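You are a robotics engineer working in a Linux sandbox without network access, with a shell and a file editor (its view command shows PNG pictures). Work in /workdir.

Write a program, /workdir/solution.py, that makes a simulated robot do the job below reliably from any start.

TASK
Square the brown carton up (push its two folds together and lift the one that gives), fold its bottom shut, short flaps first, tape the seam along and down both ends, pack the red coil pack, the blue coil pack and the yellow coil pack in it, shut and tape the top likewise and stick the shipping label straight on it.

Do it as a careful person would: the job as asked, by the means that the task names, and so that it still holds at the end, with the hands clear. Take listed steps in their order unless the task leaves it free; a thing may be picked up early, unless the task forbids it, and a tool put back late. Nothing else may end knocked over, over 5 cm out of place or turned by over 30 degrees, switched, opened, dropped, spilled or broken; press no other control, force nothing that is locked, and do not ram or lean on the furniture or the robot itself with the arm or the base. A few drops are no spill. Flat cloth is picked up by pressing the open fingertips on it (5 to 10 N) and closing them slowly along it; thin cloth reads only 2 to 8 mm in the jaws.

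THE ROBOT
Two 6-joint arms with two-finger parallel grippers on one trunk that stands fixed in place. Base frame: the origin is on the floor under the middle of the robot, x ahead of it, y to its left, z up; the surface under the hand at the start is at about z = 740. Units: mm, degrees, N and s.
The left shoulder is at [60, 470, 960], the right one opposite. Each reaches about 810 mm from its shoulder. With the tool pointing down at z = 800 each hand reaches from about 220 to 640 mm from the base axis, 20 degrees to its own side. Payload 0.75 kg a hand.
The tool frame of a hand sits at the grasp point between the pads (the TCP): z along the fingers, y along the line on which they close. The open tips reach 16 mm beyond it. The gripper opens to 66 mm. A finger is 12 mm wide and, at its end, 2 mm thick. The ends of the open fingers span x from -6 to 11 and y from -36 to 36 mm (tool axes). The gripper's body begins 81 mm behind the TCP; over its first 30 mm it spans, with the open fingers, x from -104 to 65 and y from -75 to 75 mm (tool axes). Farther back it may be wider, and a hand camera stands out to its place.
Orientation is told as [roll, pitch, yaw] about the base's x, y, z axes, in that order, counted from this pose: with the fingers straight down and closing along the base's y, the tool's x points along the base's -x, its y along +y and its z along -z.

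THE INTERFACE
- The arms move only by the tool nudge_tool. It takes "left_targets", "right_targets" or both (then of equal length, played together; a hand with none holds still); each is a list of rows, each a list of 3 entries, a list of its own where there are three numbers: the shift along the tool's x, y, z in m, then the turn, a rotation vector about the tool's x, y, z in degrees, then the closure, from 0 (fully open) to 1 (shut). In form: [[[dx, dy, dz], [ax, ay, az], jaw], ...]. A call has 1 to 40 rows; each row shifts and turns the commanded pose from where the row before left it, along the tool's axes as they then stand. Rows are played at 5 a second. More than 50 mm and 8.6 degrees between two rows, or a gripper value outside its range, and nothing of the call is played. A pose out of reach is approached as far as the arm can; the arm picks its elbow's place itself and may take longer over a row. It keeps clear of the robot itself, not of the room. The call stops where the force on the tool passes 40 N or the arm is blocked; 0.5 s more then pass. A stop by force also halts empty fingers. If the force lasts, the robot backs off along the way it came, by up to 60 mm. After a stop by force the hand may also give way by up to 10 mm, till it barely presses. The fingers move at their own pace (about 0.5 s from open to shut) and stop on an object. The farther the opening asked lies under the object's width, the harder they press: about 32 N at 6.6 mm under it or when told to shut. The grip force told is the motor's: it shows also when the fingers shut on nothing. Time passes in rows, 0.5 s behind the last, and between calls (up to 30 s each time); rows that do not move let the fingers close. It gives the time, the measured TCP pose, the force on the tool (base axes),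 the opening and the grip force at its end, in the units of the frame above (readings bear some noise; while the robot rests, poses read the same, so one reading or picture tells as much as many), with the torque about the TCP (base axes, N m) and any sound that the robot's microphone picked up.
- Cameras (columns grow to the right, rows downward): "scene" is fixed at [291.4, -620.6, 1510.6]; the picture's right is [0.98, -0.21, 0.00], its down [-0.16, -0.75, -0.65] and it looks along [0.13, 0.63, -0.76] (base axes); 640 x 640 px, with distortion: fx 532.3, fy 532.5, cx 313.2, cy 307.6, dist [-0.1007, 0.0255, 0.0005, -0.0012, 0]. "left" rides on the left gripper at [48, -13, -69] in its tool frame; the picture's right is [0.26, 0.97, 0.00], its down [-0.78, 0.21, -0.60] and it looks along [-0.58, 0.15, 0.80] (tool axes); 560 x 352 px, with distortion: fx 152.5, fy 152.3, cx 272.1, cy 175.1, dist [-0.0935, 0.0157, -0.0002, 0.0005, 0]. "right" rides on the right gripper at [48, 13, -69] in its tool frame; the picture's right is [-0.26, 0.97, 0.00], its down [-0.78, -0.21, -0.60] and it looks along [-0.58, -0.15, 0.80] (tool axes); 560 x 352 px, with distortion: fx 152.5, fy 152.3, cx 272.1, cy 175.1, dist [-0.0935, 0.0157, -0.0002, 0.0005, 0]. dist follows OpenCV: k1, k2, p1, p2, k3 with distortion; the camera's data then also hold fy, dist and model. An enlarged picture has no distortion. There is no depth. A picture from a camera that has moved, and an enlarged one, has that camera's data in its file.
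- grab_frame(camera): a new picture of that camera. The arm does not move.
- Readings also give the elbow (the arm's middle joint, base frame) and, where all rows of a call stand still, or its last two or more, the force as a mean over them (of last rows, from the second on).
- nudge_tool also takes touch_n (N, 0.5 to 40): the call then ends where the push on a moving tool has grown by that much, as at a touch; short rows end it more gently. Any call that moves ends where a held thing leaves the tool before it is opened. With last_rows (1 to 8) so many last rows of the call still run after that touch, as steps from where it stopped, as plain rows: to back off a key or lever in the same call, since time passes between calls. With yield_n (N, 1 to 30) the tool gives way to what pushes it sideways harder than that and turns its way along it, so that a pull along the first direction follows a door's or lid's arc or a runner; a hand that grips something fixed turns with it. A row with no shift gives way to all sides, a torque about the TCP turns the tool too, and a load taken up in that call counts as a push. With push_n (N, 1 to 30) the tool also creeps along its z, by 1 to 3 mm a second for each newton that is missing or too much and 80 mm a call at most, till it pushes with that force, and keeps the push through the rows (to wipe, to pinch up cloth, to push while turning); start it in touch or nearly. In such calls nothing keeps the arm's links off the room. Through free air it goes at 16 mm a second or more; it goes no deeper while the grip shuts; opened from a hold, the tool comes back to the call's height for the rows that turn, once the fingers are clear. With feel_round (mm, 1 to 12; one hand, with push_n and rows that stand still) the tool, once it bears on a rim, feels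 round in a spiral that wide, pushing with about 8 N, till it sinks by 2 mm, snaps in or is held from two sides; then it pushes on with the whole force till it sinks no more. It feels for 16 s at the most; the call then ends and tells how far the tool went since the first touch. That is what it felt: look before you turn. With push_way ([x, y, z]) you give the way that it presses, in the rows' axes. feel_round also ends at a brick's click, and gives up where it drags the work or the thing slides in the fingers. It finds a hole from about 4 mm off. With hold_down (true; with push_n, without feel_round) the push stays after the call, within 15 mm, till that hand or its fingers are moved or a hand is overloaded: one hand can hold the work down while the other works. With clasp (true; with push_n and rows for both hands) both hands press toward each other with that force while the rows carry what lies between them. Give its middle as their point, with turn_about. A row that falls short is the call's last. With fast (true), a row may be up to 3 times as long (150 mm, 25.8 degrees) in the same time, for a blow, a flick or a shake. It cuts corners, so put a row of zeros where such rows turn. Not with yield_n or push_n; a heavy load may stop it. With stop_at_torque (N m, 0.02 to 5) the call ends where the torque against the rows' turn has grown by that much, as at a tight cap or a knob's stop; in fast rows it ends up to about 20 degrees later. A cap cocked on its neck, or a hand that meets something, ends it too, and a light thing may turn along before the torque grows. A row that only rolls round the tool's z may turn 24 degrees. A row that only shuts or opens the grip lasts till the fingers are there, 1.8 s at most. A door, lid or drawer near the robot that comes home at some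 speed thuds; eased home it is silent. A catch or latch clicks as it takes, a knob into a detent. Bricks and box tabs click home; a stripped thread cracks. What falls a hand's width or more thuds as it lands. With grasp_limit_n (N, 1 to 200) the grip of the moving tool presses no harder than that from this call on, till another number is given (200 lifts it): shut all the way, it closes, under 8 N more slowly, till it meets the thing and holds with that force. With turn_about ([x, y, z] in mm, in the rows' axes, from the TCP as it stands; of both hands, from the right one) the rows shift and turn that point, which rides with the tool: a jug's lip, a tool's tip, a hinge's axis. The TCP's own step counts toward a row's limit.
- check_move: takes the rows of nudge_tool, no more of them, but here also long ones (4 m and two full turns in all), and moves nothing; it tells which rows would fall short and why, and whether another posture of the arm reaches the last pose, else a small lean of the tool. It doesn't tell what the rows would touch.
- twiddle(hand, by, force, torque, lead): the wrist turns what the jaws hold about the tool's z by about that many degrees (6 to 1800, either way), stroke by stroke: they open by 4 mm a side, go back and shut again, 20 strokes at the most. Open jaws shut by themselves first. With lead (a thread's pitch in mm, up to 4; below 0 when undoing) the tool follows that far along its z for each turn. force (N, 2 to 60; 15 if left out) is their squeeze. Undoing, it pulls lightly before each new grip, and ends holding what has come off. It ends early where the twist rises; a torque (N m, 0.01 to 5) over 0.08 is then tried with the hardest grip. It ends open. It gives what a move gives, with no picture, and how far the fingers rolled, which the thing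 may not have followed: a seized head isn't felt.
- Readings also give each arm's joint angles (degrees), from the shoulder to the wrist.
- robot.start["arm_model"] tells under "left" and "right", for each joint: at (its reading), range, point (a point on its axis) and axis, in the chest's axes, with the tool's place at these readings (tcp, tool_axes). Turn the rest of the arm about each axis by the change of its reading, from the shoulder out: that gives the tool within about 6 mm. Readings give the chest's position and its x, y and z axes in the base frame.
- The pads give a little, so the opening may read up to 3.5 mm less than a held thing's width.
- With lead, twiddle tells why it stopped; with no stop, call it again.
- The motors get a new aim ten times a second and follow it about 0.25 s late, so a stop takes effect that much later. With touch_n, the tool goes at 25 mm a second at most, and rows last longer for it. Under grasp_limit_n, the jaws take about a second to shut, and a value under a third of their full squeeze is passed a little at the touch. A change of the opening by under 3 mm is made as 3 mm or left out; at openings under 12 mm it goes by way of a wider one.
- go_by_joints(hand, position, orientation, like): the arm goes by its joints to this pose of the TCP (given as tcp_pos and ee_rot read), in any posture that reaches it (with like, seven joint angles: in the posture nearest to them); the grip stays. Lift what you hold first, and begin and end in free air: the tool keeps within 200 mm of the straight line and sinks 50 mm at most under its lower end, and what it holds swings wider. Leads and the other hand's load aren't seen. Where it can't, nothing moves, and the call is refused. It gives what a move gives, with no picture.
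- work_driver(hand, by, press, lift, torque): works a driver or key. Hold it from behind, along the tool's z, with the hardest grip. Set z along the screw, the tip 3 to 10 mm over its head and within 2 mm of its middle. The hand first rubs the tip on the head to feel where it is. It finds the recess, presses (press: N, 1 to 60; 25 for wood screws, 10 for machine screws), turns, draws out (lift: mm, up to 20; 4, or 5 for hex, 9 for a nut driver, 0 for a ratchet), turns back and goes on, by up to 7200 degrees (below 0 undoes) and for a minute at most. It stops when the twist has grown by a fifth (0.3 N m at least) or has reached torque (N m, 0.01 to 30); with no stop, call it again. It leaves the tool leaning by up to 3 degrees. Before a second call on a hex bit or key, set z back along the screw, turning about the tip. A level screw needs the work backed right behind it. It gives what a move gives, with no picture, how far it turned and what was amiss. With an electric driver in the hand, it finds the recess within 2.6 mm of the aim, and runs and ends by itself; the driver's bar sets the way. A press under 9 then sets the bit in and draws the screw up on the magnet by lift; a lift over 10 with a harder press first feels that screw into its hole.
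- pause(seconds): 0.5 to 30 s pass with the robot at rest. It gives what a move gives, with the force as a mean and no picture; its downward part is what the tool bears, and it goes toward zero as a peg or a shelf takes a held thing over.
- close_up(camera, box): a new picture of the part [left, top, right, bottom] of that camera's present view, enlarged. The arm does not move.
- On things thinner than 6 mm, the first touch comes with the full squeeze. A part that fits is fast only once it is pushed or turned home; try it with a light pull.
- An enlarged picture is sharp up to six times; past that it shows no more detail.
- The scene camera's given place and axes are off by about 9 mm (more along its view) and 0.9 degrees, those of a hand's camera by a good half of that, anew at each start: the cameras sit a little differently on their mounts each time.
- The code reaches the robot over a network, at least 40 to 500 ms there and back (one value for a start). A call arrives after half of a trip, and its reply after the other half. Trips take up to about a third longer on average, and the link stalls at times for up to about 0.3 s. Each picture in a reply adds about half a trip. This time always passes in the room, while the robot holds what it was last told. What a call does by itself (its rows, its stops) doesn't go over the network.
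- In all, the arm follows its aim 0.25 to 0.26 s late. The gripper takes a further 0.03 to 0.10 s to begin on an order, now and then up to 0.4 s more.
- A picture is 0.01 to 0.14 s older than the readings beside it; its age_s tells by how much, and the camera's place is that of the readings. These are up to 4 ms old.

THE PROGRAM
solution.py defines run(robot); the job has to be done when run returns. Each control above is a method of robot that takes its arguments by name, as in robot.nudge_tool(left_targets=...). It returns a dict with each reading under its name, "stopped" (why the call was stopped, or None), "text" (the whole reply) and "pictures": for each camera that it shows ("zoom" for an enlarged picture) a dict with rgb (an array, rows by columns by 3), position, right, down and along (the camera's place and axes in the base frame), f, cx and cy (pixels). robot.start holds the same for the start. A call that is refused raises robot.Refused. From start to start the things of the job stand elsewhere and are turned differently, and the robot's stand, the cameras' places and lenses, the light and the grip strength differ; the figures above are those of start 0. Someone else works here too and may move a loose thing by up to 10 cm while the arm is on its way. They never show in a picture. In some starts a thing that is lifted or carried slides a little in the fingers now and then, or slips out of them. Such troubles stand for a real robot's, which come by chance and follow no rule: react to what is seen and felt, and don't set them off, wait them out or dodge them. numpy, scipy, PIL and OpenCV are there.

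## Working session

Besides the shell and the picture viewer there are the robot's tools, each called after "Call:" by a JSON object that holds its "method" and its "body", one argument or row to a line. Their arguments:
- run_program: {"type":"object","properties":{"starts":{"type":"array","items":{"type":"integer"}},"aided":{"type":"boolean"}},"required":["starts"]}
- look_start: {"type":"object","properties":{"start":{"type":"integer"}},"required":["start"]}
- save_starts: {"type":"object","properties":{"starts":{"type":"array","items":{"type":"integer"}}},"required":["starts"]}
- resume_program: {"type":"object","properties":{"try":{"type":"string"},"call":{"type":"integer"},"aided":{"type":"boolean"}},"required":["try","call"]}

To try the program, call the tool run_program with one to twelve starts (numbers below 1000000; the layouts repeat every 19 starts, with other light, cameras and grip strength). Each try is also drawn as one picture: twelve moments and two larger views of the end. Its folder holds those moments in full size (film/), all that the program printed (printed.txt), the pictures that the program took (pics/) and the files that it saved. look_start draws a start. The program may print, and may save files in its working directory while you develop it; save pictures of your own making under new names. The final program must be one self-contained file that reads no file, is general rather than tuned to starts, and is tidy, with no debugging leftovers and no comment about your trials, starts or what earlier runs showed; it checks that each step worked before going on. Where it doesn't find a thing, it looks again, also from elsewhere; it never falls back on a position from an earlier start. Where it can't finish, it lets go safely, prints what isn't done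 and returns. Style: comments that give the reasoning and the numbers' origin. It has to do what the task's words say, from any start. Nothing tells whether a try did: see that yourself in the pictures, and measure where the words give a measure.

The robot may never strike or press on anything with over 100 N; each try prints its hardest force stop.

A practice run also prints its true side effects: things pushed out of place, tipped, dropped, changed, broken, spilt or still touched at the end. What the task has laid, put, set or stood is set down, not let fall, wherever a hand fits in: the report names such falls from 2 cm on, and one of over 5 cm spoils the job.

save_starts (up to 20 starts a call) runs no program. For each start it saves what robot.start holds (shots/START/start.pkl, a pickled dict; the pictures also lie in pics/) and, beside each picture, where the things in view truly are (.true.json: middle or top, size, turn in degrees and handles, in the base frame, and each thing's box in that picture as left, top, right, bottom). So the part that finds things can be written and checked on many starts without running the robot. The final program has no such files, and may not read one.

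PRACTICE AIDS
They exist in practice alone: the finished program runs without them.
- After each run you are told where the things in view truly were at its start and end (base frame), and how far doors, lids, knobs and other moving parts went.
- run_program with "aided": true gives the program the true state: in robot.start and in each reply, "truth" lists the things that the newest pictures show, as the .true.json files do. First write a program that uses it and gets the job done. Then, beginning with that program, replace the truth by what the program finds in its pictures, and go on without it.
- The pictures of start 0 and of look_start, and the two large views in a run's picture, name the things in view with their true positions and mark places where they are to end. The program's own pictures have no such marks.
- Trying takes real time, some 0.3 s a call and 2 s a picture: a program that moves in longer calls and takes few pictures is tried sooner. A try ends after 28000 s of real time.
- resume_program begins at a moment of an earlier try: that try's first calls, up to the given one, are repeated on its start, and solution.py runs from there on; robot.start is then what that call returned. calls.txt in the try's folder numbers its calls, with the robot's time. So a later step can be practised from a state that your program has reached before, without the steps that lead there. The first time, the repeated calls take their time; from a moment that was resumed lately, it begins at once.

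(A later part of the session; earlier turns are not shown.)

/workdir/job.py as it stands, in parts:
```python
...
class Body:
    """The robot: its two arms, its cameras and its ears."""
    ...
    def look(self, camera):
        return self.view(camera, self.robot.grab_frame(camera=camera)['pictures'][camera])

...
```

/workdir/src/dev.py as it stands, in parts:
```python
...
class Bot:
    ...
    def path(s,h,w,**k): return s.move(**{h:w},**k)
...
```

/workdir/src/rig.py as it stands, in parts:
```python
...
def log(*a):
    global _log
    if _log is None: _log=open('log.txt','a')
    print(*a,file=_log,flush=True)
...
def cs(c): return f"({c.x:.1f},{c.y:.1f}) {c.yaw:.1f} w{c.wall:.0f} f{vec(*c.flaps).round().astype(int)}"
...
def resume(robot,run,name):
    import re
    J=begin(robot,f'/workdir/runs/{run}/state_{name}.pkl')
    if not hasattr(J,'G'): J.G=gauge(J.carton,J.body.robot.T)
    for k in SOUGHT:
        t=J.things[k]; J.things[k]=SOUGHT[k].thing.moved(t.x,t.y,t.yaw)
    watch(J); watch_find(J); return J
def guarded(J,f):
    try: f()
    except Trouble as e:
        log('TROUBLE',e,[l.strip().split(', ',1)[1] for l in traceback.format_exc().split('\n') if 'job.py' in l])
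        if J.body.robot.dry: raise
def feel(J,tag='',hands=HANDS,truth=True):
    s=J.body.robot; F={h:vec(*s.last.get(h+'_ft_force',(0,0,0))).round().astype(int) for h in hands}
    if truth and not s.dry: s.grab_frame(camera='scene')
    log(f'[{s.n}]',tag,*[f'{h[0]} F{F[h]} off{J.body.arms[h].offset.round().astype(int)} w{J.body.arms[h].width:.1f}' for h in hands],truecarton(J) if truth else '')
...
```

```bash
cd /workdir && cat parts/70_poses.py
```

```text
# ---------------------------------------------------------------- the hands' poses for each step

def leaning(way, lean, down=-Z):
    """Tool axes with the fingers `lean` degrees from `down` toward `way`, the camera behind them."""
    return tool_frame(down * cos(lean) + way * sin(lean), down * sin(lean) - way * cos(lean))


TIP_EDGE = vec(-6, 0, 16)


def edge_pose(point, way, lean, opening=OPEN, down=-Z):
    """A leaning hand with the leading edge of its fingertips at `point`."""
    R = leaning(way, lean, down)
    return Pose(point - R @ TIP_EDGE, R, opening)


def both(pose_of, *states):
    """Paths of both hands through pose_of(hand, *state)."""
    return {hand: [pose_of(hand, *state) for state in states] for hand in HANDS}


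OVERBENT = 136                                 # the walls spring back by 46 degrees, and do not bend farther than this


def carton_presser(carton, up=0):
    """The open right fingers upright on the middle of the flat carton, to drag it."""
    return tip_pose(at_height(carton.point(-30, 0, 0), TABLE + 12 + up), tool_frame(-Z, carton.along), OPEN)


def fold_stop(carton, gap=0, up=0, lean=16):
    """The left fingertips on the table against the carton's left fold. The push has to run through the
    hinges, 4 mm above the table: at a lean of 16 degrees the 17 mm wide tips touch at that height."""
    fold = at_height(carton.point(-LENGTH / 2 - WIDTH / 2 * cos(carton.wall) - gap, 0, 0), TABLE + 17 * sin(lean) + up)
    return edge_pose(fold, carton.along, lean)


def fold_lifter(carton, wall, gap=0, up=0):
    """The right fingertips at the right fold, which gives: it swings up about the lower wall's right
    hinge. The fingers right themselves as it rises, so that their edge stays in the groove between the boards."""
    hinge = at_height(carton.point(LENGTH / 2 - WIDTH / 2 * cos(carton.wall), 0, 0), TABLE + BOARD)
    fold = hinge + (carton.along * cos(wall) + Z * sin(wall)) * (WIDTH + gap) + Z * up
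    return edge_pose(fold, -carton.along, np.interp(wall, [20, 70, 85, 140], [33, 8, 0, -25]))


def squaring_runs(carton):
    walls = np.linspace(carton.wall, OVERBENT, 8)
    return [{'left': [fold_stop(carton, 12, 60), fold_stop(carton), fold_stop(carton, lean=30)],
             'right': [fold_lifter(carton, carton.wall, 12, 60), *(fold_lifter(carton, wall) for wall in walls)]}]


def opened(carton, wall=90):
    """The lying carton with its end walls at another angle and its lower wall where it was."""
    centre = carton.point(WIDTH / 2 * (cos(wall) - cos(carton.wall)), 0, 0)
    return replace(carton, x=centre[0], y=centre[1], wall=wall)


# A quarter turn of the carton about its length, clasped between the ends of the fingers, which alone
# grip well. `hold` and `camera` are (across, up) from its middle before the turn; they are chosen so that
# the hands stay high and their rails and cameras clear of the table before and after.
Tumble = namedtuple('Tumble', 'hold camera turn')
BOTTOM_UP, BACK_DOWN, TOP_UP = Tumble((-5, 42), (0, -1), -90), Tumble((40, 10), (-1, 0), 90), Tumble((36, 38), (-1, 0), 90)


def clasp(hand, tumble, centre, yaw, part=0, gap=0):
    R = about(2, yaw) @ about(0, tumble.turn * part)
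    camera = R @ vec(0, *tumble.camera)
    point = centre + R @ vec(SIDE[hand] * (END + gap), *tumble.hold) - camera * 8.5
    return edge_pose(point, -SIDE[hand] * R[:, 0], 83, 56, camera)


def clasp_runs(carton, tumble, part):
    """Coming to the carton before the turn (part 0), or leaving it after (part 1)."""
    return both(clasp, *((tumble, carton.centre + Z * up, carton.yaw, part, gap) for up, gap in ((65, 22), (0, 14), (0, 0))),
                (tumble, at_height(carton.centre, 915), carton.yaw, 0.5))


def squeeze(hand, carton, gap=0, up=0):
    """Open fingers on an end wall, to slide and turn the standing carton. The hands lean outward as
    far as the flaps' height demands, and the left one, which has farther to reach, always."""
    lean = 38 if hand == 'left' else np.interp(min(carton.flaps), [0, 30, 90], [35, 20, 12])
    return edge_pose(carton.point(SIDE[hand] * (END + gap), 0, 15 + up), -SIDE[hand] * carton.along, lean)


def squeeze_runs(carton):
    return both(squeeze, (carton, 22, 70), (carton, 14), (carton,))


def corner_cradle(hand, carton, gap=0, up=0):
    """Fingers 40 mm apart astride the near left or the far right corner, which reaches 20 mm in between them."""
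    outward = SIDE[hand] * heading(carton.yaw + carton.wall / 2)
    corner = carton.centre + SIDE[hand] * (carton.along * END + heading(carton.yaw + carton.wall) * (WIDTH / 2 + BOARD))
    return edge_pose(corner + outward * (gap - 20) + Z * up, -outward, 38, 40)


def short_flap(hand, carton, angle, gap=0):
    """Two fingertips, so that the walls do not shear, on a short flap bent by `angle`. At a lean of 44
    degrees the rails pass beyond the long flaps' ends, and the two hands' brackets clear each other."""
    out = SIDE[hand] * carton.along
    way, face = Z * cos(angle) - out * sin(angle), out * cos(angle) + Z * sin(angle)
    tip = (carton.point(SIDE[hand] * (END - BOARD / 2), 0, SHORT_HINGE) + way * np.interp(angle, [0, 50, 90, 120], [62, 60, 45, 36])
           + face * (BOARD / 2 + gap + 8.5 * abs(cos(angle + 44))))
    return tip_pose(tip, leaning(-out, 44), 46)


def wedge(carton, up, opening=OPEN):
    """The right hand upright over the gap between the short flaps; opened, it holds both of them down."""
    return Pose(carton.point(0, -5, LONG_HINGE + 16 + up), tool_frame(-Z, -carton.across), opening)


def long_flap(hand, carton, angle, back=0, opening=0):
    """A hand pinching the corner of a long flap on its own side: the left the far flap, the right the near one."""
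    side = SIDE[hand]
    way = Z * cos(angle) + side * carton.across * sin(angle)
    R = leaning(-side * carton.along, 55, -way)
    return Pose(carton.point(side * 100, -side * (WIDTH + BOARD) / 2, LONG_HINGE) + way * 63 - R[:, 2] * back, R, opening)


# At CREASED degrees the finger under a long flap all but touches the end wall. Held there, the flaps
# spring back to about 45, and leave the short ones at about 85.
CREASED, LOOSE = 77, (85, 85, 45, 45)


def folding_runs(carton):
    return [both(short_flap, (carton, 0, 45), (carton, 60), (carton, 120)), {'right': [wedge(carton, 90), wedge(carton, -18)]},
            both(long_flap, (carton, 0, 60, 50), (carton, 0), (carton, 40), (carton, CREASED))]


def flap_holder(carton, up):
    """The open left fingers on both long flaps, at the end that the tape reaches last."""
    return tip_pose(carton.point(-60, -2, TOP + 8.5 + up), leaning(heading(carton.yaw - 8), 50), OPEN)


def carton_holder(carton, up):
    """The shut left fingers on the far flap, beside the tape's way."""
    return edge_pose(carton.point(-40, 55, TOP + 2.5 + up), heading(carton.yaw - 52), 58, 0)


def gun_pick(gun, up=0, opening=None):
    """The upright hand over the lying gun's handle, its camera toward the nose."""
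    return Pose(gun.centre + gun.axes @ (GUN_HOLD + Z * (12 + up)), tool_frame(-Z, gun.axes[:, 0]), opening)


def gun_raised(gun, angle, up=0, tilt=0):
    """The hand that has raised the gun by `angle` about its nose's lower edge, and then by `up`; it may tilt nose up."""
    nose = vec(222, 0, -25)
    tip = gun.centre + gun.axes @ (GUN_HOLD + nose - about(1, angle) @ nose + Z * (up - 4))
    return tip_pose(tip, gun_pick(gun).R @ about(1, tilt))


def roller_at(carton, held, way, up, lean):
    """The hand that has the roller's axle `way` mm along the seam from the carton's middle, toward its
    left end, and `up` above its top. The gun points down at lean 0; below 0 its handle leads."""
    nose = -Z * cos(lean) - carton.along * sin(lean)
    R = columns(nose, np.cross(-carton.across, nose), -carton.across) @ held.R.T
    return Pose(carton.point(-way, 0, TOP + up) - R @ (held.p + held.R @ ROLLER), R)


ON_WALL, ON_TOP = END + ROLLER_RADIUS, ROLLER_RADIUS + 2
STEEP = -60                                    # the lean at which the roller, not the blade, meets the far end
TAIL = -46                                     # the roller goes this far down the ends, for tails as on the card


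def taping_runs(carton):
    held = gun_in_hand(GUN_SWING)
    roller = ((-ON_WALL - 22, TAIL + 10, 3), (-ON_WALL, TAIL, 3), (-ON_WALL, ON_TOP, -3), (-50, ON_TOP, -18), (85, ON_TOP, -40),
              (ON_WALL, ON_TOP, STEEP), (ON_WALL, TAIL, STEEP), (ON_WALL + 35, TAIL, -36))
    return [{'left': [flap_holder(carton, 85), flap_holder(carton, 0)], 'right': [roller_at(carton, held, *r) for r in roller]},
            {'left': [carton_holder(carton, 40), carton_holder(carton, 0)]}]


def gun_cargo(held):
    return cargo_balls(GUN.body.placed(held.p, held.R))


def pack_grip(centre, axes, up=0, opening=None):
    """A hand on a pack's long sides, 30 mm beyond its middle and leaning back by 26 degrees: in the
    carton, the bracket then passes the far flap and the camera the near one."""
    return tip_pose(centre + axes @ vec(30, 0, 7) + Z * up, axes @ leaning(X, 26), opening)


def pack_slot(carton, slot):
    """Centre and axes of a pack as it touches the carton's floor in slot -1, 0 or 1. In the outer slots
    it is rolled by 20 degrees, which keeps the hand's rail off the short flap."""
    axes = about(2, carton.yaw + 90) @ about(0, -20 * slot) @ about(1, 5)
    rest = np.abs(axes[2]) @ PACK_SIZE / 2
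    return carton.point(66 * slot, 10, BOARD / 2 - SHORT_HINGE + rest), axes


SLOTS = dict(zip(COLOURS, (0, 1, -1)))


def packing_run(hand, centre, axes, height=170):
    return {hand: [pack_grip(centre, axes, up, OPEN) for up in (height, height / 3, 0)]}


def packing_runs(carton):
    return [packing_run('right', *pack_slot(carton, slot)) for slot in SLOTS.values()]


def label_grip(label, along, up, pitch, opening):
    """Fingers above and below a label, their tips `along` it from its middle."""
    way = label.axes[:, 0]
    return tip_pose(label.centre + way * along + Z * up, tool_frame(way * cos(pitch) - Z * sin(pitch), leftward(way)), opening)


def peeling_run(label):
    """Up to the label's overhanging end, and with it up and back."""
    return [label_grip(label, along, up, 25, opening)
            for along, up, opening in ((-95, 25, 30), (-70, 0, 30), (-42, -2, 30), (-47, 15, 0), (-55, 40, 0), (-70, 75, 0), (-90, 130, 0))]


def swept_by(hand, poses, below):
    """The space that the lower parts of a hand take up in these poses."""
    balls = hand_balls(hand, 30)
    return Boxes((centre, np.eye(3), [1.8 * radius] * 3) for pose in poses
                 for centre, radius in zip(pose.p + balls[:, :3] @ pose.R.T, balls[:, 3]) if centre[2] - radius < below)


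def label_place(carton):
    """The card shows the label in the middle of one long flap, its length along the seam."""
    x, y, z = carton.point(0, -LABEL_WIDTH / 2 + 1, TOP)
    return Thing(LABEL_SHEET, LABEL_SHEET, z, x, y, carton.yaw + 180)


def label_wiper(label, along, up, opening):
    way = label.axes[:, 0]
    return edge_pose(label.centre + way * along + Z * up, way, 30, opening)


def labelling_runs(carton):
    label = label_place(carton)
    return [{'right': [label_grip(label, along, up, 40, 0) for along, up in ((-3, 130), (-41, 4), (-90, 7))]},
            {'right': [label_wiper(label, 45, 40, 54), label_wiper(label, -48, 0, 54)]}]


def cargo_balls(shape, spacing=40):
    points = shape.samples(spacing)
    return np.c_[points, np.full(len(points), spacing * 0.45)]


# ------------------------------------------------------------------- where the carton should stand

ENOUGH = 22                                    # degrees or mm to spare, beyond which more is no better
HERE = np.zeros((1, 3))


def room_for(room, runs, places, cargo=(), but=('carton',)):
    """What is to spare, in degrees of the joints and mm from other things, when the runs
    ({hand: poses}) are shifted by each of the places."""
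    spare = np.full(len(places), float(ENOUGH))
    runs = [(hand, poses) for run in runs for hand, poses in run.items()]
    for hand, poses in runs:
        p, R = stacked(poses)
        spare = np.minimum(spare, room_along(hand, places[:, None] + p, R)[1].max(0))
    hopeful = spare > -15
    for hand, poses in runs:
        balls = np.vstack([hand_balls(hand, poses[-1].opening or 20), *(b for h, b in cargo if h == hand)])
        points = places[hopeful, None, None] + np.array([pose.p + balls[:, :3] @ pose.R.T for pose in poses])
        spare[hopeful] = np.minimum(spare[hopeful], (room.above_table(points, but) - balls[:, 3]).min((1, 2)) + 5)
    return spare


def room_for_carton(room, carton, places, avoid=Boxes()):
    """Likewise for the carton itself: clear of other things and of the space to avoid, and on the table but for a corner's tip."""
    points = places[:, None] + carton.shape().samples(45)
    corners = [carton.point(s * END, n * (TOP if carton.lying else WIDTH / 2 + BOARD), 0) for s in (-1, 1) for n in (-1, 1)]
    inside = -on_grid(room.from_table, places[:, None] + corners).max(1)
    apart = np.minimum(room.above_table(points, ('carton',)), avoid.distance(points)).min(1)
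    return np.minimum(apart - 15, 14 + np.where(inside > 0, 0.6, 0.3) * inside)


def stands(room, carton, yaws, runs_for, cargo=()):
    """Places for the carton on a 10 mm grid, as (what is to spare for runs_for(carton), carton)."""
    places = vec(*itertools.product(range(270, 500, 10), range(-360, 30, 10), [0]))
    found = []
    for yaw in yaws:
        origin = carton.moved(0, 0, yaw)
        spare = room_for_carton(room, origin, places)
        usable = spare > -10
        spare = np.minimum(spare[usable], room_for(room, runs_for(origin), places[usable], cargo))
        found += [(s, carton.moved(x, y, yaw)) for s, (x, y, _) in zip(spare, places[usable])]
    return found


def best_stand(candidates, near, weight=0.03):
    """The roomiest stand; each mm of way from `near` counts as `weight` against it, each degree as twice that."""
    def merit(candidate):
        spare, carton = candidate
        return spare - weight * (math.hypot(carton.x - near.x, carton.y - near.y) + 2 * abs(carton.yaw - near.yaw))

    if not candidates:
        raise Trouble('the table has no room for the carton')
    return max(candidates, key=merit)[1]


def best_slide(room, carton, yaws, runs_for, cargo, avoid):
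    """The best way to slide the carton along its length, turn it to one of the yaws, and slide it
    along its length again, so that runs_for(carton) has room. Returns what is to spare and the stops."""
    ticks = np.arange(-150, 151, 10)
    pivots = at_height(carton.centre, 0) + ticks[:, None] * carton.along
    found = []
    for yaw in yaws:
        turning = [carton.moved(0, 0, angle) for angle in np.linspace(carton.yaw, yaw, 4)]
        spare = np.min([np.minimum(room_for_carton(room, c, pivots), room_for(room, [both(squeeze, (c,))], pivots)) for c in turning], 0) + 8
        usable = np.flatnonzero(spare > min(spare.max() - 5, 5))
        first, second = (grid.ravel() for grid in np.meshgrid(usable, ticks))
        origin = turning[-1]
        places = pivots[first] + second[:, None] * origin.along
        spare = np.min([spare[first], room_for_carton(room, origin, places, avoid),
                        room_for(room, [squeeze_runs(origin)], places) + 8, room_for(room, runs_for(origin), places, cargo)], 0)
        merit = spare - 0.03 * (np.abs(ticks[first]) + np.abs(second) + 2 * abs(yaw - carton.yaw))
        i = merit.argmax()
        stops = [carton.moved(*pivots[first[i], :2], carton.yaw), carton.moved(*pivots[first[i], :2], yaw), carton.moved(*places[i, :2], yaw)]
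        found.append((merit[i], spare[i], stops))
    return max(found, key=lambda entry: entry[0])[1:]


def gun_berth(room, gun, carton):
    """Where to slide the gun so that its handle is out of the hands' way: swung toward the robot
    about the roll, which carries the weight and so stays well on the table."""
    hub = GUN_HUB.centres[0]
    others = ('gun', 'carton')
    found = []
    for turn, x, y in itertools.product(range(0, 51, 10), range(-60, 61, 20), range(-100, 1, 20)):
        roll = gun.centre + gun.axes @ hub + vec(x, y, 0)
        berth = gun.moved(*(roll - about(2, gun.yaw + turn) @ hub)[:2], gun.yaw + turn)
        points = berth.bulk().samples(40)
        spare = min(room.above_table(points, others).min() - 30, -on_grid(room.from_table, roll[None])[0] - 70,
                    room_for(room, [{'right': [gun_pick(gun), gun_pick(berth)]}], HERE, but=others)[0])
        found.append((min(spare, 20) + 0.1 * min(carton.shape().distance(points).min(), 150) - 0.02 * (turn + math.hypot(x, y)), berth))
    return max(found, key=lambda entry: entry[0])[1]


def relay_spot(room):
    """The roomiest place on the table where both hands reach a pack, and what is to spare there."""
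    places = vec(*itertools.product(range(260, 480, 10), range(-120, 100, 10), [0]))
    found = []
    for yaw in range(-45, 16, 15):
        pack = replace(PACK, z=TABLE + PACK_SIZE[2] / 2, yaw=yaw)
        points = places[:, None] + pack.bulk().samples(27)
        spare = np.min([room.above_table(points).min(1) - 20, -on_grid(room.from_table, points).max(1) - 10,
                        room_for(room, [packing_run(hand, pack.centre, pack.axes, 70) for hand in HANDS], places, but=())], 0)
        found.append((spare.max(), pack.moved(*places[spare.argmax(), :2], yaw)))
    return max(found, key=lambda entry: entry[0])
```

```bash
cd /workdir && cat src/rig.py | head -150; cat src/whole.py; cat brief.sh; ls runs/085_start0; head -60 runs/085_start0/log.txt | cut -c1-220
```

```text
"""dev rig around job.py: logging, truth, checkpoints, dry runs"""
import sys,os,pickle,time,traceback,json,glob; sys.path.insert(0,'/workdir'); sys.path.insert(0,'/workdir/tmp')
import job
from job import *
from show import save,draw,classes
_log=None
def log(*a):
    global _log
    if _log is None: _log=open('log.txt','a')
    print(*a,file=_log,flush=True)
class Spy:
    def __init__(s,robot,n=0):
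        s.r=robot; s.n=n; s.T={}; s.start=robot.start; s.Refused=robot.Refused; s.note(robot.start); s.dry=isinstance(robot,Dry)
    def note(s,r):
        s.last=r; s.seen=[]
        for t in r.get('truth') or []: s.T[t['name']]=t; s.seen.append(t['name'])
    def __getattr__(s,name):
        def f(**k):
            s.n+=1; r=getattr(s.r,name)(**k); s.note(r)
            if 'left_ft_force' in r and not s.dry:
                f=[np.linalg.norm(r[h+'_ft_force']) for h in HANDS]
                if max(f)>30: log(f'[{s.n}] force',vec(*f).round(),[x.name+str(x.lineno) for x in traceback.extract_stack() if x.filename.endswith('job.py')][:2])
            if r.get('stopped') or 'out of reach' in r['text']: log(f'[{s.n}] !!',[l[:230] for l in r['text'].split('\n') if l.startswith('stopped') or 'out of reach' in l])
            odd=[w for l in r['text'].split('\n') if l.startswith('heard:') for w in l[6:].split(',') if w.strip()!='rip']
            if odd: log(f'[{s.n}] heard',odd)
            return r
        return f
class Dry:
    dry=True
    class Refused(Exception): pass
    def __init__(s,start): s.start=start; s.r={k:v for k,v in start.items() if k!='pictures'}; s.r['text']=''; s.rows=0
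    def fill(s):
        s.r['stopped']=None
        for h,a in s.body.arms.items():
            c=forward(h,joints_for(h,a.aim,a.errors)); s.r[h+'_tcp_pos']=c.p; s.r[h+'_ee_rot']=Rotation.from_matrix(c.R@FINGERS_DOWN).as_euler('xyz',degrees=True); s.r[h+'_joint angles']=np.insert(joints_for(h,a.aim,a.errors),2,0); s.r[h+'_gripper_width']=max(a.opening,52 if a.holds in COLOURS else 22)
        return dict(s.r)
    def nudge_tool(s,**k):
        for v in k.values():
            if isinstance(v,list):
                assert 0<len(v)<=40
                for d,a,j in v: assert np.linalg.norm(d)<=.05 and np.linalg.norm(a)<=8.6 and 0<=j<=1
                n=len(v)
        s.rows+=n; return s.fill()
    def go_by_joints(s,**k): return s.fill()
    def pause(s,**k): return s.fill()
    def grab_frame(s,camera):
        p=dict(s.start['pictures'][camera])
        if camera in HANDS:
            a=s.body.arms[camera]; m=s.body.mounts[camera]; R=a.read.R@m.R; p.update(position=a.read.p+a.read.R@m.p,right=R[:,0],down=R[:,1],along=R[:,2])
        return {'pictures':{camera:p},'text':'','stopped':None}
def begin(robot,state=None):
    if state is None: J=Job(Spy(robot))
    else:
        J,n,T=pickle.load(open(state,'rb')); J.body.robot=Spy(robot,n); J.body.robot.T={**T,**J.body.robot.T}
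    if isinstance(robot,Dry): robot.body=J.body
    return J
def checkpoint(J,name):
    s=J.body.robot; J.body.robot=None; pickle.dump((J,s.n,s.T),open(f'state_{name}.pkl','wb')); J.body.robot=s; log('## checkpoint',name,'call',s.n,'t',s.last.get('time'))
def pack_views(views): return [(v.camera,cv2.imencode('.png',v.rgb)[1],v.mount,v.joints,v.lens,v.distortion) for v in views]
def unpack_views(P,casts,errors):
    return [View(c,dict(rgb=cv2.imdecode(im,1),f=K[0,0],fy=K[1,1],cx=K[0,2],cy=K[1,2],dist=d),m,q,casts[c]).place(errors) for c,im,m,q,K,d in P]
def err(a): return a.pose.p+a.pose.R@FINGERTIP-a.goal.p-a.goal.R@FINGERTIP
def gauge(c,T):
    """truth frame -> the program's frame, from the flat carton"""
    t=T['brown carton']; return (c.centre-75*c.along)*vec(1,1,0),vec(*t['centre'][:2],0),c.yaw-t['yaw']
def true_of(G,t,dyaw=0,key='centre'): return G[0]+about(2,G[2])@(vec(*t[key])-G[1]),t.get('yaw',0)+G[2]+dyaw
def versus(G,thing,t,dyaw=0):
    if thing is None: return 'NONE'
    if t is None: return f'({thing.x:.0f},{thing.y:.0f},{thing.yaw:.0f})'
    p,a=true_of(G,t,dyaw); return str(vec(thing.x-p[0],thing.y-p[1],wrapped(thing.yaw-a,180)))
def truecarton(J):
    """truth in the program's frame: centre, yaw, wall, hinge angles"""
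    s=J.body.robot
    if s.dry or not s.T: return ''
    T={n[13:]:s.T[n] for n in s.seen if n.startswith('brown carton')}; G=J.G
    ang=' '.join(''.join(w[0] for w in k.split()[:2]).replace('fb','Fb').replace('ft','Ft')+str(round(t['now'])) for k,t in sorted(T.items(),key=lambda a:a[0].split()[1:2]) if 'now' in t and k not in('back wall','right wall'))
    if 'left wall' in T and 'right wall' in T:
        l,r=(true_of(G,T[k])[0] for k in('left wall','right wall')); return f"true {(l+r)/2} {bearing(r-l):.1f} {ang}"
    return 'true ? '+ang
def cs(c): return f"({c.x:.1f},{c.y:.1f}) {c.yaw:.1f} w{c.wall:.0f} f{vec(*c.flaps).round().astype(int)}"
def watch(J):
    """log each measurement"""
    def wrap(c,views,room,span=0):
        f,share=_fc(c,views,room,span); J.body.robot.views=views
        log(f'[{J.body.robot.n}] seen',cs(f),f'{share:.2f}','d',(f.centre-c.centre)[:2].round(),truecarton(J))
        pickle.dump(dict(views=pack_views(views),casts=J.body.casts,errors=J.body.errors,expected=c,found=f,room=room,T={n:J.body.robot.T[n] for n in J.body.robot.seen}),open(f'm{J.body.robot.n:03d}.pkl','wb'))
        return f,share
    job.find_carton=wrap
    if J.body.robot.dry:
        job.Trouble_=Trouble
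        job.find_carton=lambda c,v,r,span=0:(c,1); job.find=lambda t,*a:t
_fc=job.find_carton

def resume(robot,run,name):
    import re
    J=begin(robot,f'/workdir/runs/{run}/state_{name}.pkl')
    if not hasattr(J,'G'): J.G=gauge(J.carton,J.body.robot.T)
    for k in SOUGHT:
        t=J.things[k]; J.things[k]=SOUGHT[k].thing.moved(t.x,t.y,t.yaw)
    watch(J); watch_find(J); return J
def guarded(J,f):
    try: f()
    except Trouble as e:
        log('TROUBLE',e,[l.strip().split(', ',1)[1] for l in traceback.format_exc().split('\n') if 'job.py' in l])
        if J.body.robot.dry: raise
def feel(J,tag='',hands=HANDS,truth=True):
    s=J.body.robot; F={h:vec(*s.last.get(h+'_ft_force',(0,0,0))).round().astype(int) for h in hands}
    if truth and not s.dry: s.grab_frame(camera='scene')
    log(f'[{s.n}]',tag,*[f'{h[0]} F{F[h]} off{J.body.arms[h].offset.round().astype(int)} w{J.body.arms[h].width:.1f}' for h in hands],truecarton(J) if truth else '')
def trueroller(J,R):
    """true roller (way, across, up), lean, and the carton's shift"""
    s=J.body.robot; s.grab_frame(camera='scene'); g=s.T['red tape gun']; c=true_of(J.G,g)[0]; h=J.G[0]+about(2,J.G[2])@(vec(*g['handles'][0])-J.G[1])
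    A=J.body.right.pose.R@R.held(0).R; A=Rotation.align_vectors([unit(c-h),A[:,2]],[unit(vec(93,18,0)),Z],weights=[100,1])[0].as_matrix()
    r=(c+A@ROLLER-R.carton.point(0,0,TOP))@R.axes; t=s.T['brown carton']; m=true_of(J.G,t)[0]+R.carton.across*77
    return f"true {r.round().astype(int)} lean {math.degrees(math.atan2(A[:,0]@R.axes[:,0],-A[2,0])):.0f} carton {((m-R.carton.centre)@R.axes).round().astype(int)}"
def watch_roller(J,truth=True):
    go=job.Roller.go
    def wrap(R,way,up,lean,push=(0,0),twist=0,trim=0,**k):
        h=go(R,way,up,lean,push,twist,trim,**k); s=J.body.robot
        if s.dry: return ['rip','snap']
        F=vec(*s.last['right_ft_force'])@R.axes
        log(f'[{s.n}] {way:.0f} {up:.0f} {lean} F{push} lack{R.lack.round().astype(int)} tw{R.twist:.1f} b{R.bias.round().astype(int)} f{F.round().astype(int)}',trueroller(J,R) if truth else '',' '.join(h)); return h
    job.Roller.go=wrap
    def held(v):
        x=vec(72,0) if J.body.robot.dry else _fh(v); log('hold',x); return x
    job.find_held_gun=held
_fh=job.find_held_gun
def viewof(J,path):
    p=json.load(open(path[:-4]+'.json')); p['rgb']=cv2.imread(path)[...,::-1].copy(); return J.body.view(path[:-4].split('_')[-1],p)
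def state(run,name): return pickle.load(open(f'/workdir/runs/{run}/state_{name}.pkl','rb'))[0]
def watch_find(J):
    def wrap(thing,views,masks,span,turn):
        f=_f(thing,views,masks,span,turn); s=J.body.robot
        name={gun_masks:'red tape gun',label_masks:'shipping label',tray_masks:'grey pack tray'}.get(masks) or getattr(masks,'keywords',{}).get('colour','label')+' coil pack'
        if masks.__class__ is partial and 'colour' not in masks.keywords: name='shipping label'
        log(f'[{s.n}] find',name,span,None if f is None else f'({f.x:.0f},{f.y:.0f},{f.yaw:.0f})',versus(J.G,f,s.T.get(name),0 if 'gun' in name else 90) if f is not None and name in s.seen else ''); return f
    if not J.body.robot.dry: job.find=wrap
_f=job.find
def watch_steps(J,first=0,last=99):
    """the whole job with a checkpoint before each step"""
    steps=J.steps(); rec=job.__dict__.setdefault('_rec',job.Job.recover)
    def recover(s):
        e=sys.exc_info(); log(f'[{s.body.robot.n}] recover'); rec(s)
    job.Job.recover=recover
    for i,(what,step) in enumerate(steps):
        if not first<=i<=last: continue
        def logged():
            try: step()
            except Trouble as e:
                log(f'[{J.body.robot.n}] TROUBLE {what}:',e,[l.strip().split(', ')[2][3:]+l.strip().split(', ')[1][5:] for l in traceback.format_exc().split('\n') if 'job.py' in l]); raise
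import sys; sys.path.insert(0,'/workdir/src')
from rig import *
def run(robot):
    if isinstance(robot,Dry):
        J=upgrade(resume(robot,'069_start'+os.environ['START'],'survey')); first=1; job.TRIES=1
        rs=job.__dict__.setdefault('_rs',job.relay_spot)
        def spot(room): x=rs(room); log('~ relay',int(x[0])); return x
        job.relay_spot=spot; log('=== start',os.environ['START'])
    else: J=begin(robot); first=0
    watch_bring(J); watch_route(J); watch_tape(J); watch_steps(J,first)
#!/bin/bash
# brief.sh RUN : troubles of each start of a run
for d in /workdir/runs/$1*; do echo "== $(basename $d) $(grep -c '## check' $d/log.txt) steps, $(grep '## check' $d/log.txt | tail -1 | cut -d' ' -f3-5)"; grep "TROUBLE\|GAVE\|!!\|route \|tape \[" $d/log.txt | cut -c1-${W:-260}; grep -A12 Traceback $d/printed.txt | tail -5; done
calls.txt
film
film.png
log.txt
m065.pkl
m086.pkl
m108.pkl
m130.pkl
m152.pkl
pics
printed.txt
solution.py
state_s1.pkl
state_s2.pkl
## checkpoint s1 call 39 t None
[41] find red tape gun 130 (374,-510,-103) [0.8 0.2 0.6]
[51] find red tape gun 130 (344,-623,-52) [ 0.1 -2.   0.5]
## checkpoint s2 call 51 t None
[56] force [ 1. 31.] ['attempt2143', 'square1720']
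[65] seen (356.4,-193.7) -88.4 w2 f[0 0 0 0] 0.99 d [6. 6.] true [ 356.8 -192.4  746. ] -88.2 rb0 bb0 lb0 Fb0 lt0 Ft0 rt0 bt0 lw2
[72] !! ['stopped in row 5 (right hand): the force on the tool passed its limit at 47 N (the readings are from after the stop); the commanded pose is now the measured one']
[72] TROUBLE square the carton up: stopped in row 5 (right hand): the force on the tool passed its limit at 47 N (the readings are from after the stop); the commanded pose is now the measured one ['square1726', 'move1006
[72] recover
[86] seen (357.0,-200.2) -88.7 w2 f[0 0 0 0] 0.97 d [ 1. -6.] true ? lb0 bb0 Fb0 bt0 lt0 Ft0 lw2
[94] TROUBLE square the carton up: the fingers are not on the folds ['square1732']
[94] recover
[108] seen (357.2,-188.2) -89.0 w2 f[0 0 0 0] 0.99 d [ 0. 12.] true ? lb0 bb0 Fb0 bt0 lt0 Ft0 lw2
[116] TROUBLE square the carton up: the fingers are not on the folds ['square1732']
[116] recover
[130] seen (356.9,-175.5) -89.4 w2 f[0 0 0 0] 0.97 d [-0. 13.] true ? lb0 Fb0 bb0 bt0 lt0 Ft0 lw2
[138] TROUBLE square the carton up: the fingers are not on the folds ['square1732']
GAVE UP square the carton up
[138] recover
[152] seen (356.8,-162.4) -89.6 w2 f[0 0 0 0] 0.99 d [-0. 13.] true ? lb0 Fb0 bb0 bt0 lt0 Ft0 lw2
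```

```bash
cd /workdir && sed -n 150,200p src/rig.py; sed -n 60,100p runs/085_start0/calls.txt | cut -c1-160; ls runs/085_start0/pics | tail -40 | tr '\n' ' '; cat runs/085_start1/log.txt | cut -c1-200
```

```text
                log(f'[{J.body.robot.n}] TROUBLE {what}:',e,[l.strip().split(', ')[2][3:]+l.strip().split(', ')[1][5:] for l in traceback.format_exc().split('\n') if 'job.py' in l]); raise
        if not J.attempt(what,logged):
            log('GAVE UP',what); J.give_up(); return False
        if i==0:
            if J.body.robot.T: J.G=gauge(J.carton,J.body.robot.T)
            watch(J); watch_find(J)
        checkpoint(J,f's{i+1}')
    return True
def upgrade(J):
    for a in J.body.arms.values(): a.__dict__.setdefault('holds',None)
    for k,v in dict(gun_home=None,views=[],or_else=[],handle_width=21.7).items(): J.__dict__.setdefault(k,v)
    return J
def watch_tape(J):
    """one line for each pass"""
    go,fin=job.__dict__.setdefault('_ro',(job.Roller.go,job.Roller.finish))
    def wrap(R,way,up,lean,push=(0,0),*a,**k):
        h=go(R,way,up,lean,push,*a,**k)
        if J.body.robot.dry: return ['rip','snap']
        R.__dict__.setdefault('tr',[]).append(f"{way:.0f},{up:.0f}"+(f"F{push[0]}" if push[0] and not push[1] else '')+':'+''.join(x[0] for x in h)+(f"!{R.lack.round().astype(int)}" if abs(R.lack).max()>9 else '')); return h
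    def finish(R):
        try: fin(R)
        finally: log(f'[{J.body.robot.n}] tape',vec(*R.hold).round(),R.bias.round(),' '.join(x for x in getattr(R,'tr',[]) if x[-1]!=':'))
    job.Roller.go=wrap; job.Roller.finish=finish
    if J.body.robot.dry:
        job.find_held_gun=lambda v: vec(72,0); job.is_taped=lambda c,v: c.flaps==SHUT
def start_of(robot):
    p=robot.start['left_tcp_pos']
    return os.environ.get('START')
def watch_route(J):
    fr=job.__dict__.setdefault('_fr',job.find_route)
    def wrap(hand,start,goal,balls,distance,sway=2):
        try: return fr(hand,start,goal,balls,distance,sway)
        except Trouble:
            pts,r=arm_balls(hand,np.stack([start,goal]),balls); room=J.room
            for q,p in zip((start,goal),pts):
                d={n:s.distance(p)-r for n,s in {**room.things,'fixed':room.fixed}.items()}; d['table']=p[:,2]-TABLE-r; d['all']=distance(p)-r
                log('  route',hand,q.round(),{n:(int(v.min()),int(v.argmin())) for n,v in d.items() if v.min()<25},len(balls))
            s=J.body.robot; J.body.robot=None; pickle.dump((J,hand,start,goal,balls,sway),open(f'route_{os.environ.get("START","")}.pkl','wb')); J.body.robot=s
            raise
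    job.find_route=wrap
def watch_bring(J):
    _bring=job.__dict__.setdefault('_b',job.Job.bring)
    def bring(s,yaws,runs,cargo=(),avoid=Boxes()):
        c0=s.carton; c=_bring(s,yaws,runs,cargo,avoid); log('~',getattr(runs,'__name__','')[:4],f'{c.x:.0f},{c.y:.0f},{c.yaw:.0f}' if c is not c0 else '',int(min(room_for(s.room,runs(c),HERE,cargo),room_for_carton(s.room,c,HERE,avoid))[0])); return c
    job.Job.bring=bring
def carry_on(robot,run,i,last=99):
    J=resume(robot,run,f's{i}'); watch_bring(J); watch_route(J); watch_tape(J); watch_steps(J,i,last); return J
60 165.9 s nudge_tool
61 166.3 s grab_frame
62 172.1 s nudge_tool
63 172.4 s grab_frame
64 176.5 s nudge_tool
65 176.9 s grab_frame
66 180.7 s nudge_tool
67 185.8 s nudge_tool
68 186.1 s grab_frame
69 186.5 s grab_frame
70 186.9 s grab_frame
71 189.3 s nudge_tool
72 191.3 s nudge_tool
73 192.8 s nudge_tool
74 194.8 s nudge_tool
75 196.7 s nudge_tool
76 198.4 s nudge_tool
77 200.4 s nudge_tool
78 202.2 s nudge_tool
79 207.0 s nudge_tool
80 213.9 s nudge_tool
81 215.7 s nudge_tool
82 216.0 s grab_frame
83 220.0 s nudge_tool
84 220.3 s grab_frame
85 224.5 s nudge_tool
86 224.8 s grab_frame
87 230.2 s nudge_tool
88 235.3 s nudge_tool
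89 235.6 s grab_frame
90 236.0 s grab_frame
91 236.5 s grab_frame
92 238.9 s nudge_tool
93 240.7 s nudge_tool
94 242.3 s nudge_tool
95 244.1 s nudge_tool
96 246.1 s nudge_tool
97 247.9 s nudge_tool
98 249.4 s nudge_tool
99 251.5 s nudge_tool
100 253.3 s nudge_tool
108_right.json 108_right.png 110_left.json 110_left.png 114_left.json 114_left.png 115_right.json 115_right.png 116_scene.json 116_scene.png 131_right.json 131_right.png 133_right.json 133_right.png 135_left.json 135_left.png 139_left.json 139_left.png 140_right.json 140_right.png 141_scene.json 141_scene.png 155_right.json 155_right.png 158_right.json 158_right.png 160_left.json 160_left.png 163_left.json 163_left.png 164_right.json 164_right.png 165_scene.json 165_scene.png 179_right.json 179_right.png 181_right.json 181_right.png 183_left.json 183_left.png ## checkpoint s1 call 38 t None
[40] find red tape gun 130 (398,-506,-98) [ 2.1  0.8 -0. ]
[50] find red tape gun 130 (367,-565,-48) [2.3 0.1 0.2]
## checkpoint s2 call 50 t None
[55] force [ 1. 31.] ['attempt2143', 'square1720']
[64] seen (414.8,-179.1) -84.4 w5 f[0 0 0 0] 0.14 d [ 5. 11.] true [ 394.9 -172.6  746. ] -101.9 lb0 Fb0 rb0 rt0 bt0 lt0 lw2
[70] seen (409.9,-179.8) -88.3 w2 f[0 0 0 0] 0.16 d [-0. 10.] true ? lb0 Fb0 bb0 lt0 Ft0 bt0 lw2
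[70] seen (394.7,-172.3) -101.3 w2 f[0 0 0 0] 0.96 d [-15.  18.] true ? lb0 Fb0 bb0 lt0 Ft0 bt0 lw2
[84] seen (399.3,-179.9) -87.1 w3 f[0 0 0 0] 0.18 d [-11.  10.] true [ 396.4 -176.1  746. ] -102.2 lb0 Fb0 rb0 bb0 rt0 bt0 lt0 lw2
[90] seen (407.2,-181.8) -85.2 w2 f[0 0 0 0] 0.12 d [-3.  8.] true ? lb0 Fb0 bb0 lt0 Ft0 bt0 lw2
[90] seen (396.2,-175.8) -101.7 w2 f[0 0 0 0] 0.96 d [-14.  14.] true ? lb0 Fb0 bb0 lt0 Ft0 bt0 lw2
[104] seen (396.7,-181.0) -94.4 w3 f[0 0 0 0] 0.28 d [-13.   9.] true [ 395.9 -180.1  746. ] -101.9 lb0 Fb0 rb0 bb0 rt0 bt0 lt0 lw2
[110] seen (409.5,-185.7) -88.4 w2 f[0 0 0 0] 0.16 d [-1.  4.] true ? lb0 Fb0 bb0 lt0 Ft0 bt0 lw2
[110] seen (396.0,-180.0) -101.5 w2 f[0 0 0 0] 1.00 d [-14.  10.] true ? lb0 Fb0 bb0 lt0 Ft0 bt0 lw2
[117] !! ['stopped in row 5 (right hand): the force on the tool passed its limit at 46 N (the readings are from after the stop); the commanded pose is now the measured one']
[117] TROUBLE square the carton up: stopped in row 5 (right hand): the force on the tool passed its limit at 46 N (the readings are from after the stop); the commanded pose is now the measured one ['s
[117] recover
[131] seen (396.1,-180.3) -101.6 w2 f[0 0 0 0] 1.00 d [ 0. -0.] true ? bb0 lb0 Fb0 bt0 lt0 Ft0 lw2
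[145] seen (397.2,-191.1) -96.3 w2 f[0 0 0 0] 0.36 d [-13.   9.] true [ 397.5 -191.   746. ] -101.1 lb0 rb0 Fb0 bb0 rt0 bt0 lw2
[151] seen (399.9,-195.6) -88.2 w3 f[0 0 0 0] 0.17 d [-10.   4.] true ? lb0 Fb0 bb0 lt0 Ft0 bt0 lw2
[151] seen (397.3,-190.7) -100.9 w2 f[0 0 0 0] 0.97 d [-13.   9.] true ? lb0 Fb0 bb0 lt0 Ft0 bt0 lw2
[165] seen (398.7,-193.6) -100.8 w3 f[0 0 0 0] 1.00 d [-11.   6.] true [ 398.  -195.5  746. ] -100.8 lb0 rb0 Fb0 bb0 rt0 bt0 lt0 lw2
[173] TROUBLE square the carton up: the fingers are not on the folds ['square1732']
[173] recover
[187] seen (400.5,-181.8) -100.4 w2 f[0 0 0 0] 1.00 d [ 2. 12.] true ? lb0 bb0 Fb0 lt0 bt0 Ft0 lw2
[201] seen (400.5,-193.1) -99.4 w3 f[0 0 0 0] 1.00 d [-10.   7.] true [ 400. -194.  746.] -99.8 lb0 rb0 Fb0 bb0 rt0 bt0 lw2
[209] TROUBLE square the carton up: the fingers are not on the folds ['square1732']
[209] recover
[223] seen (402.1,-181.5) -99.3 w2 f[0 0 0 0] 1.00 d [ 2. 12.] true ? lb0 bb0 Fb0 lt0 bt0 Ft0 lw2
[237] seen (402.3,-189.8) -98.5 w3 f[0 0 0 0] 0.97 d [-8.  0.] true [ 402.  -190.5  746. ] -98.7 rb0 lb0 bb0 Fb0 rt0 bt0 lw2
[251] seen (402.4,-197.0) -97.7 w3 f[0 0 0 0] 1.00 d [-8.  3.] true [ 401.6 -198.5  746. ] -97.9 rb0 lb0 bb0 Fb0 rt0 bt0 lw2
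[259] TROUBLE square the carton up: the fingers are not on the folds ['square1732']
GAVE UP square the carton up
[259] recover
[273] seen (403.7,-184.4) -97.6 w2 f[0 0 0 0] 1.00 d [ 1. 13.] true ? lb0 Fb0 bb0 lt0 Ft0 bt0 lw2
```

View /workdir/runs/085_start0/film.png

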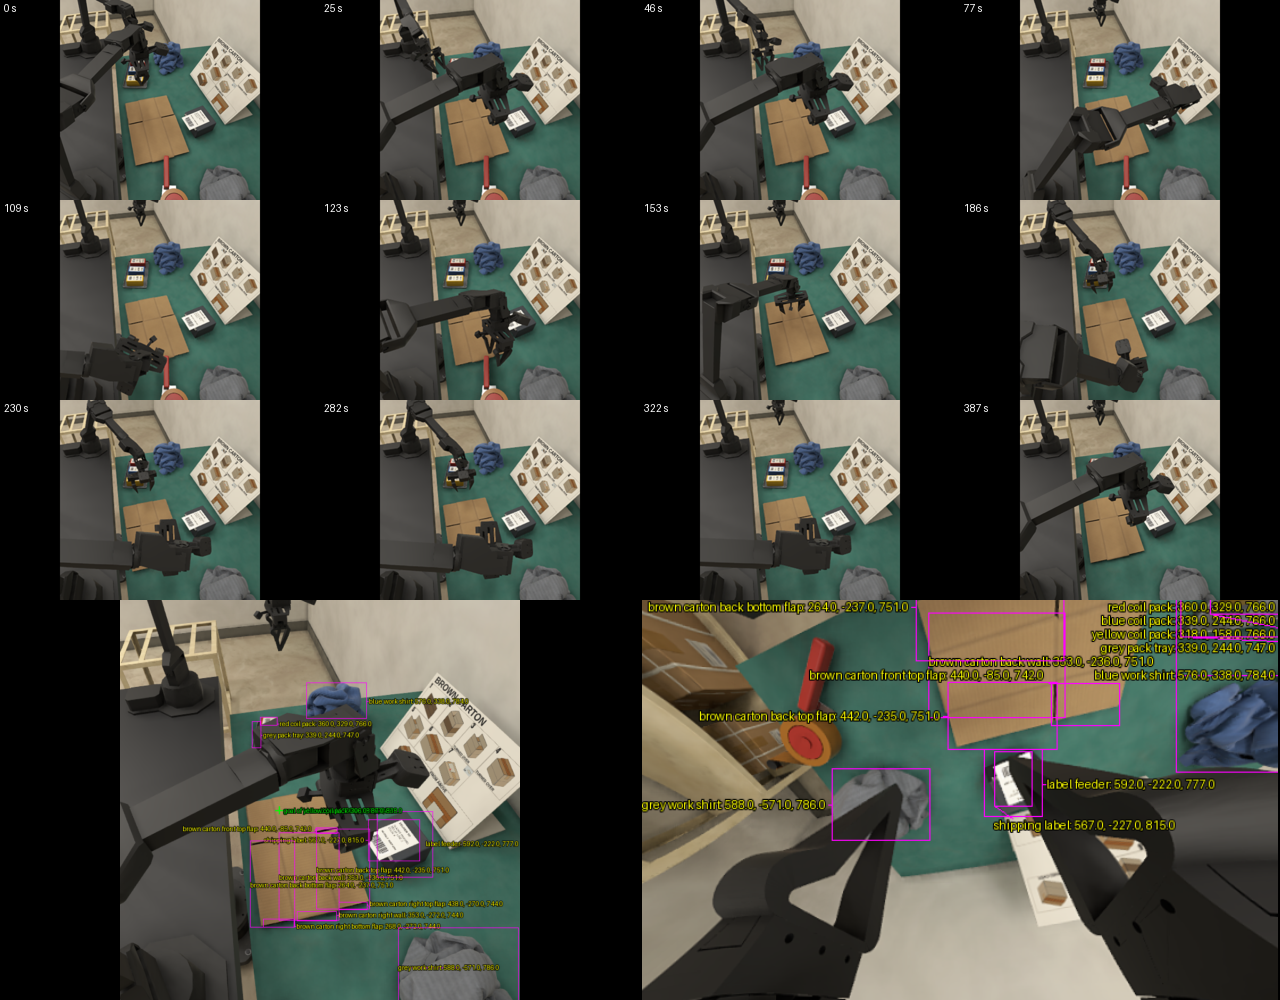

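```bash
cd /workdir && cat > solution.py <<'EOF'
import sys; sys.path.insert(0,'/workdir/src')
from rig import *
def spy_moves(J,truth=False):
    mv=job.Body.move
    def move(b,paths,**k):
        try: mv(b,paths,**k)
        finally:
            feel(J,str(traceback.extract_stack()[-2].lineno)+' '+str([b.arms[h].aim.round().astype(int) for h in paths]),truth=truth)
    job.Body.move=move
def run(robot):
    J=resume(robot,'085_start0','s2'); spy_moves(J)
    log(cs(J.carton))
    guarded(J,J.square)
    for c in ('left','right','scene'): J.body.look(c)
EOF
cat parts/20_arm.py | sed -n 1,128p
```

```text
# -------------------------------------------------------------------------------- kinematics

HANDS = ('left', 'right')
SIDE = {'left': -1, 'right': 1}
# Link lengths and joint ranges as robot.start['arm_model'] gives them. The elbow sits 11.25 degrees
# off the upper arm's line. The model's third joint is a dummy and is left out.
SHOULDER = {'left': vec(60, 470, 960), 'right': vec(60, -470, 960)}
UPPER_ARM, FOREARM, HAND, ELBOW_OFFSET = 305.9, 300.0, 199.7, 11.25
JOINT_RANGE = vec([-175, -104, 2, -175, -105, -175], [175, 70, 178, 175, 126, 175])
FINGERS_DOWN = np.diag([-1.0, 1.0, -1.0])      # the tool's axes at roll = pitch = yaw = 0
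OPEN = 66.0
FINGERTIP = vec(2.5, 0, 16)                    # the middle between the fingers' ends, in tool axes

# A pose of the tool; `opening` None keeps the fingers as they are.
Pose = namedtuple('Pose', 'p R opening', defaults=[None])
Chain = namedtuple('Chain', 'p R elbow wrist axes')


def tip_pose(tip, R, opening=None):
    return Pose(tip - R @ FINGERTIP, R, opening)


def shifted(pose, by):
    return pose._replace(p=pose.p + by)


def between(a, b, t):
    return Pose(a.p + (b.p - a.p) * t, a.R @ turned(turn_of(a.R.T @ b.R) * t), b.opening)


def forward(hand, q):
    """Tool pose, elbow, wrist and joint axes for any array of postures."""
    side = SIDE[hand]
    base = about(2, side * q[..., 0])
    elbow = SHOULDER[hand] + (base @ about(1, q[..., 1] + ELBOW_OFFSET))[..., 2] * UPPER_ARM
    fore = base @ about(1, q[..., 1] + q[..., 2])
    wrist = elbow + fore[..., 2] * FOREARM
    rolled = fore @ about(2, side * q[..., 3])
    R = rolled @ about(1, q[..., 4]) @ about(2, side * q[..., 5])
    axes = [side * base[..., 2], base[..., 1], base[..., 1], side * fore[..., 2], rolled[..., 1], side * R[..., 2]]
    return Chain(wrist + R[..., 2] * HAND, R, elbow, wrist, np.stack(axes, -2))


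def inverse(hand, p, R):
    """Both elbow-up postures (wrist bent one way or the other) for any array of poses.

    A pose out of reach gives the stretched arm; `room_in_joints` tells.
    """
    side = SIDE[hand]
    w = p - R[..., 2] * HAND - SHOULDER[hand]
    span = np.linalg.norm(w, axis=-1)
    swing = np.degrees(np.arctan2(w[..., 1], w[..., 0]))
    slope = np.degrees(np.arctan2(np.hypot(w[..., 0], w[..., 1]), w[..., 2]))
    upper, lower = (np.degrees(np.arccos(np.clip((a * a + span * span - b * b) / (2 * a * span), -1, 1)))
                    for a, b in ((UPPER_ARM, FOREARM), (FOREARM, UPPER_ARM)))
    M = np.swapaxes(about(2, swing) @ about(1, slope + lower), -1, -2) @ R
    postures = []
    for way in (1, -1):
        roll = np.degrees(np.arctan2(way * M[..., 1, 2], way * M[..., 0, 2]))
        bend = way * np.degrees(np.arccos(np.clip(M[..., 2, 2], -1, 1)))
        twist = np.degrees(np.arctan2(way * M[..., 2, 1], -way * M[..., 2, 0]))
        postures.append(np.stack([side * swing, slope - upper - ELBOW_OFFSET, upper + lower + ELBOW_OFFSET,
                                  side * roll, bend, side * twist], -1))
    return np.stack(postures)


def nearest_posture(hand, p, R, near):
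    postures = inverse(hand, p, R)
    return postures[np.abs(postures - near).sum(-1).argmin()]


def true_pose(hand, joints, errors):
    """Where the tool is when the joints read so. `errors` are the six joints' zeros, then the shift
    and the turn of the whole arm on its stand."""
    p, R = forward(hand, joints + errors[:6])[:2]
    stand = turned(errors[9:])
    return Pose(SHOULDER[hand] + errors[6:9] + stand @ (p - SHOULDER[hand]), stand @ R)


def joints_for(hand, posture, errors):
    """What the joints read when the tool is where a flawless arm in this posture would have it."""
    p, R = forward(hand, posture)[:2]
    back = turned(-errors[9:])
    return nearest_posture(hand, SHOULDER[hand] + back @ (p - SHOULDER[hand] - errors[6:9]), back @ R, posture) - errors[:6]


def room_in_joints(q):
    """Degrees to the nearest joint limit. An elbow within 30 degrees of straight counts as one:
    there the joints' friction reads as so much force that the robot stops itself."""
    return np.minimum(np.minimum(q - JOINT_RANGE[0], JOINT_RANGE[1] - q).min(-1), q[..., 2] - ELBOW_OFFSET - 30)


def joint_torques(hand, chain, point, force):
    """N m that the joints must give for the arm to exert `force` at `point`."""
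    pivots = np.array([SHOULDER[hand]] * 2 + [chain.elbow] + [chain.wrist] * 3)
    return (chain.axes * np.cross((point - pivots) / 1000, force)).sum(1)


def own_weight_torques(hand, chain):
    """N m that carry the arm itself: three links of about 0.8 kg each."""
    links = ((2, SHOULDER[hand] + (chain.elbow - SHOULDER[hand]) * 0.7, 7.8),
             (3, chain.elbow + (chain.wrist - chain.elbow) * 0.55, 7.4),
             (6, chain.wrist + chain.R @ vec(-8, 0, 85), 7.8))
    return sum(joint_torques(hand, chain, centre, Z * weight) * (np.arange(6) < joints)
               for joints, centre, weight in links)


def hand_balls(hand, opening):
    """Balls (x, y, z, radius in tool axes) that cover the hand: fingers, rail, motor, the camera
    on its +x side and the bracket on its -x side."""
    balls = [(0, 0, -103, 25), (0, 0, -140, 38), (0, 0, -190, 42), (50, 13 * SIDE[hand], -75, 21), (30, 0, -105, 20),
             (-60, 0, -150, 22), (-90, 0, -113, 23), (-110, 0, -135, 26)]
    for side in (-1, 1):
        y = opening / 2
        balls += [(2.5, side * (y + 1), 8, 9), (2.5, side * (y + 4), -12, 11), (0, side * (y + 8), -38, 15),
                  (0, side * (y + 12), -66, 18), (0, side * 59, -97, 18), (0, side * 32, -105, 22)]
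    return vec(*balls)


def arm_balls(hand, q, tool_balls):
    """Centres and radii of balls over the arm and whatever rides on the tool, for any array of postures."""
    chain = forward(hand, q)
    on_tool = chain.p[..., None, :] + tool_balls[:, :3] @ np.swapaxes(chain.R, -1, -2)
    along = np.linspace(0, 0.8, 5)[:, None]
    on_forearm = chain.elbow[..., None, :] * (1 - along) + chain.wrist[..., None, :] * along
    return np.concatenate([on_tool, on_forearm], -2), np.r_[tool_balls[:, 3], [42] * len(along)]
```

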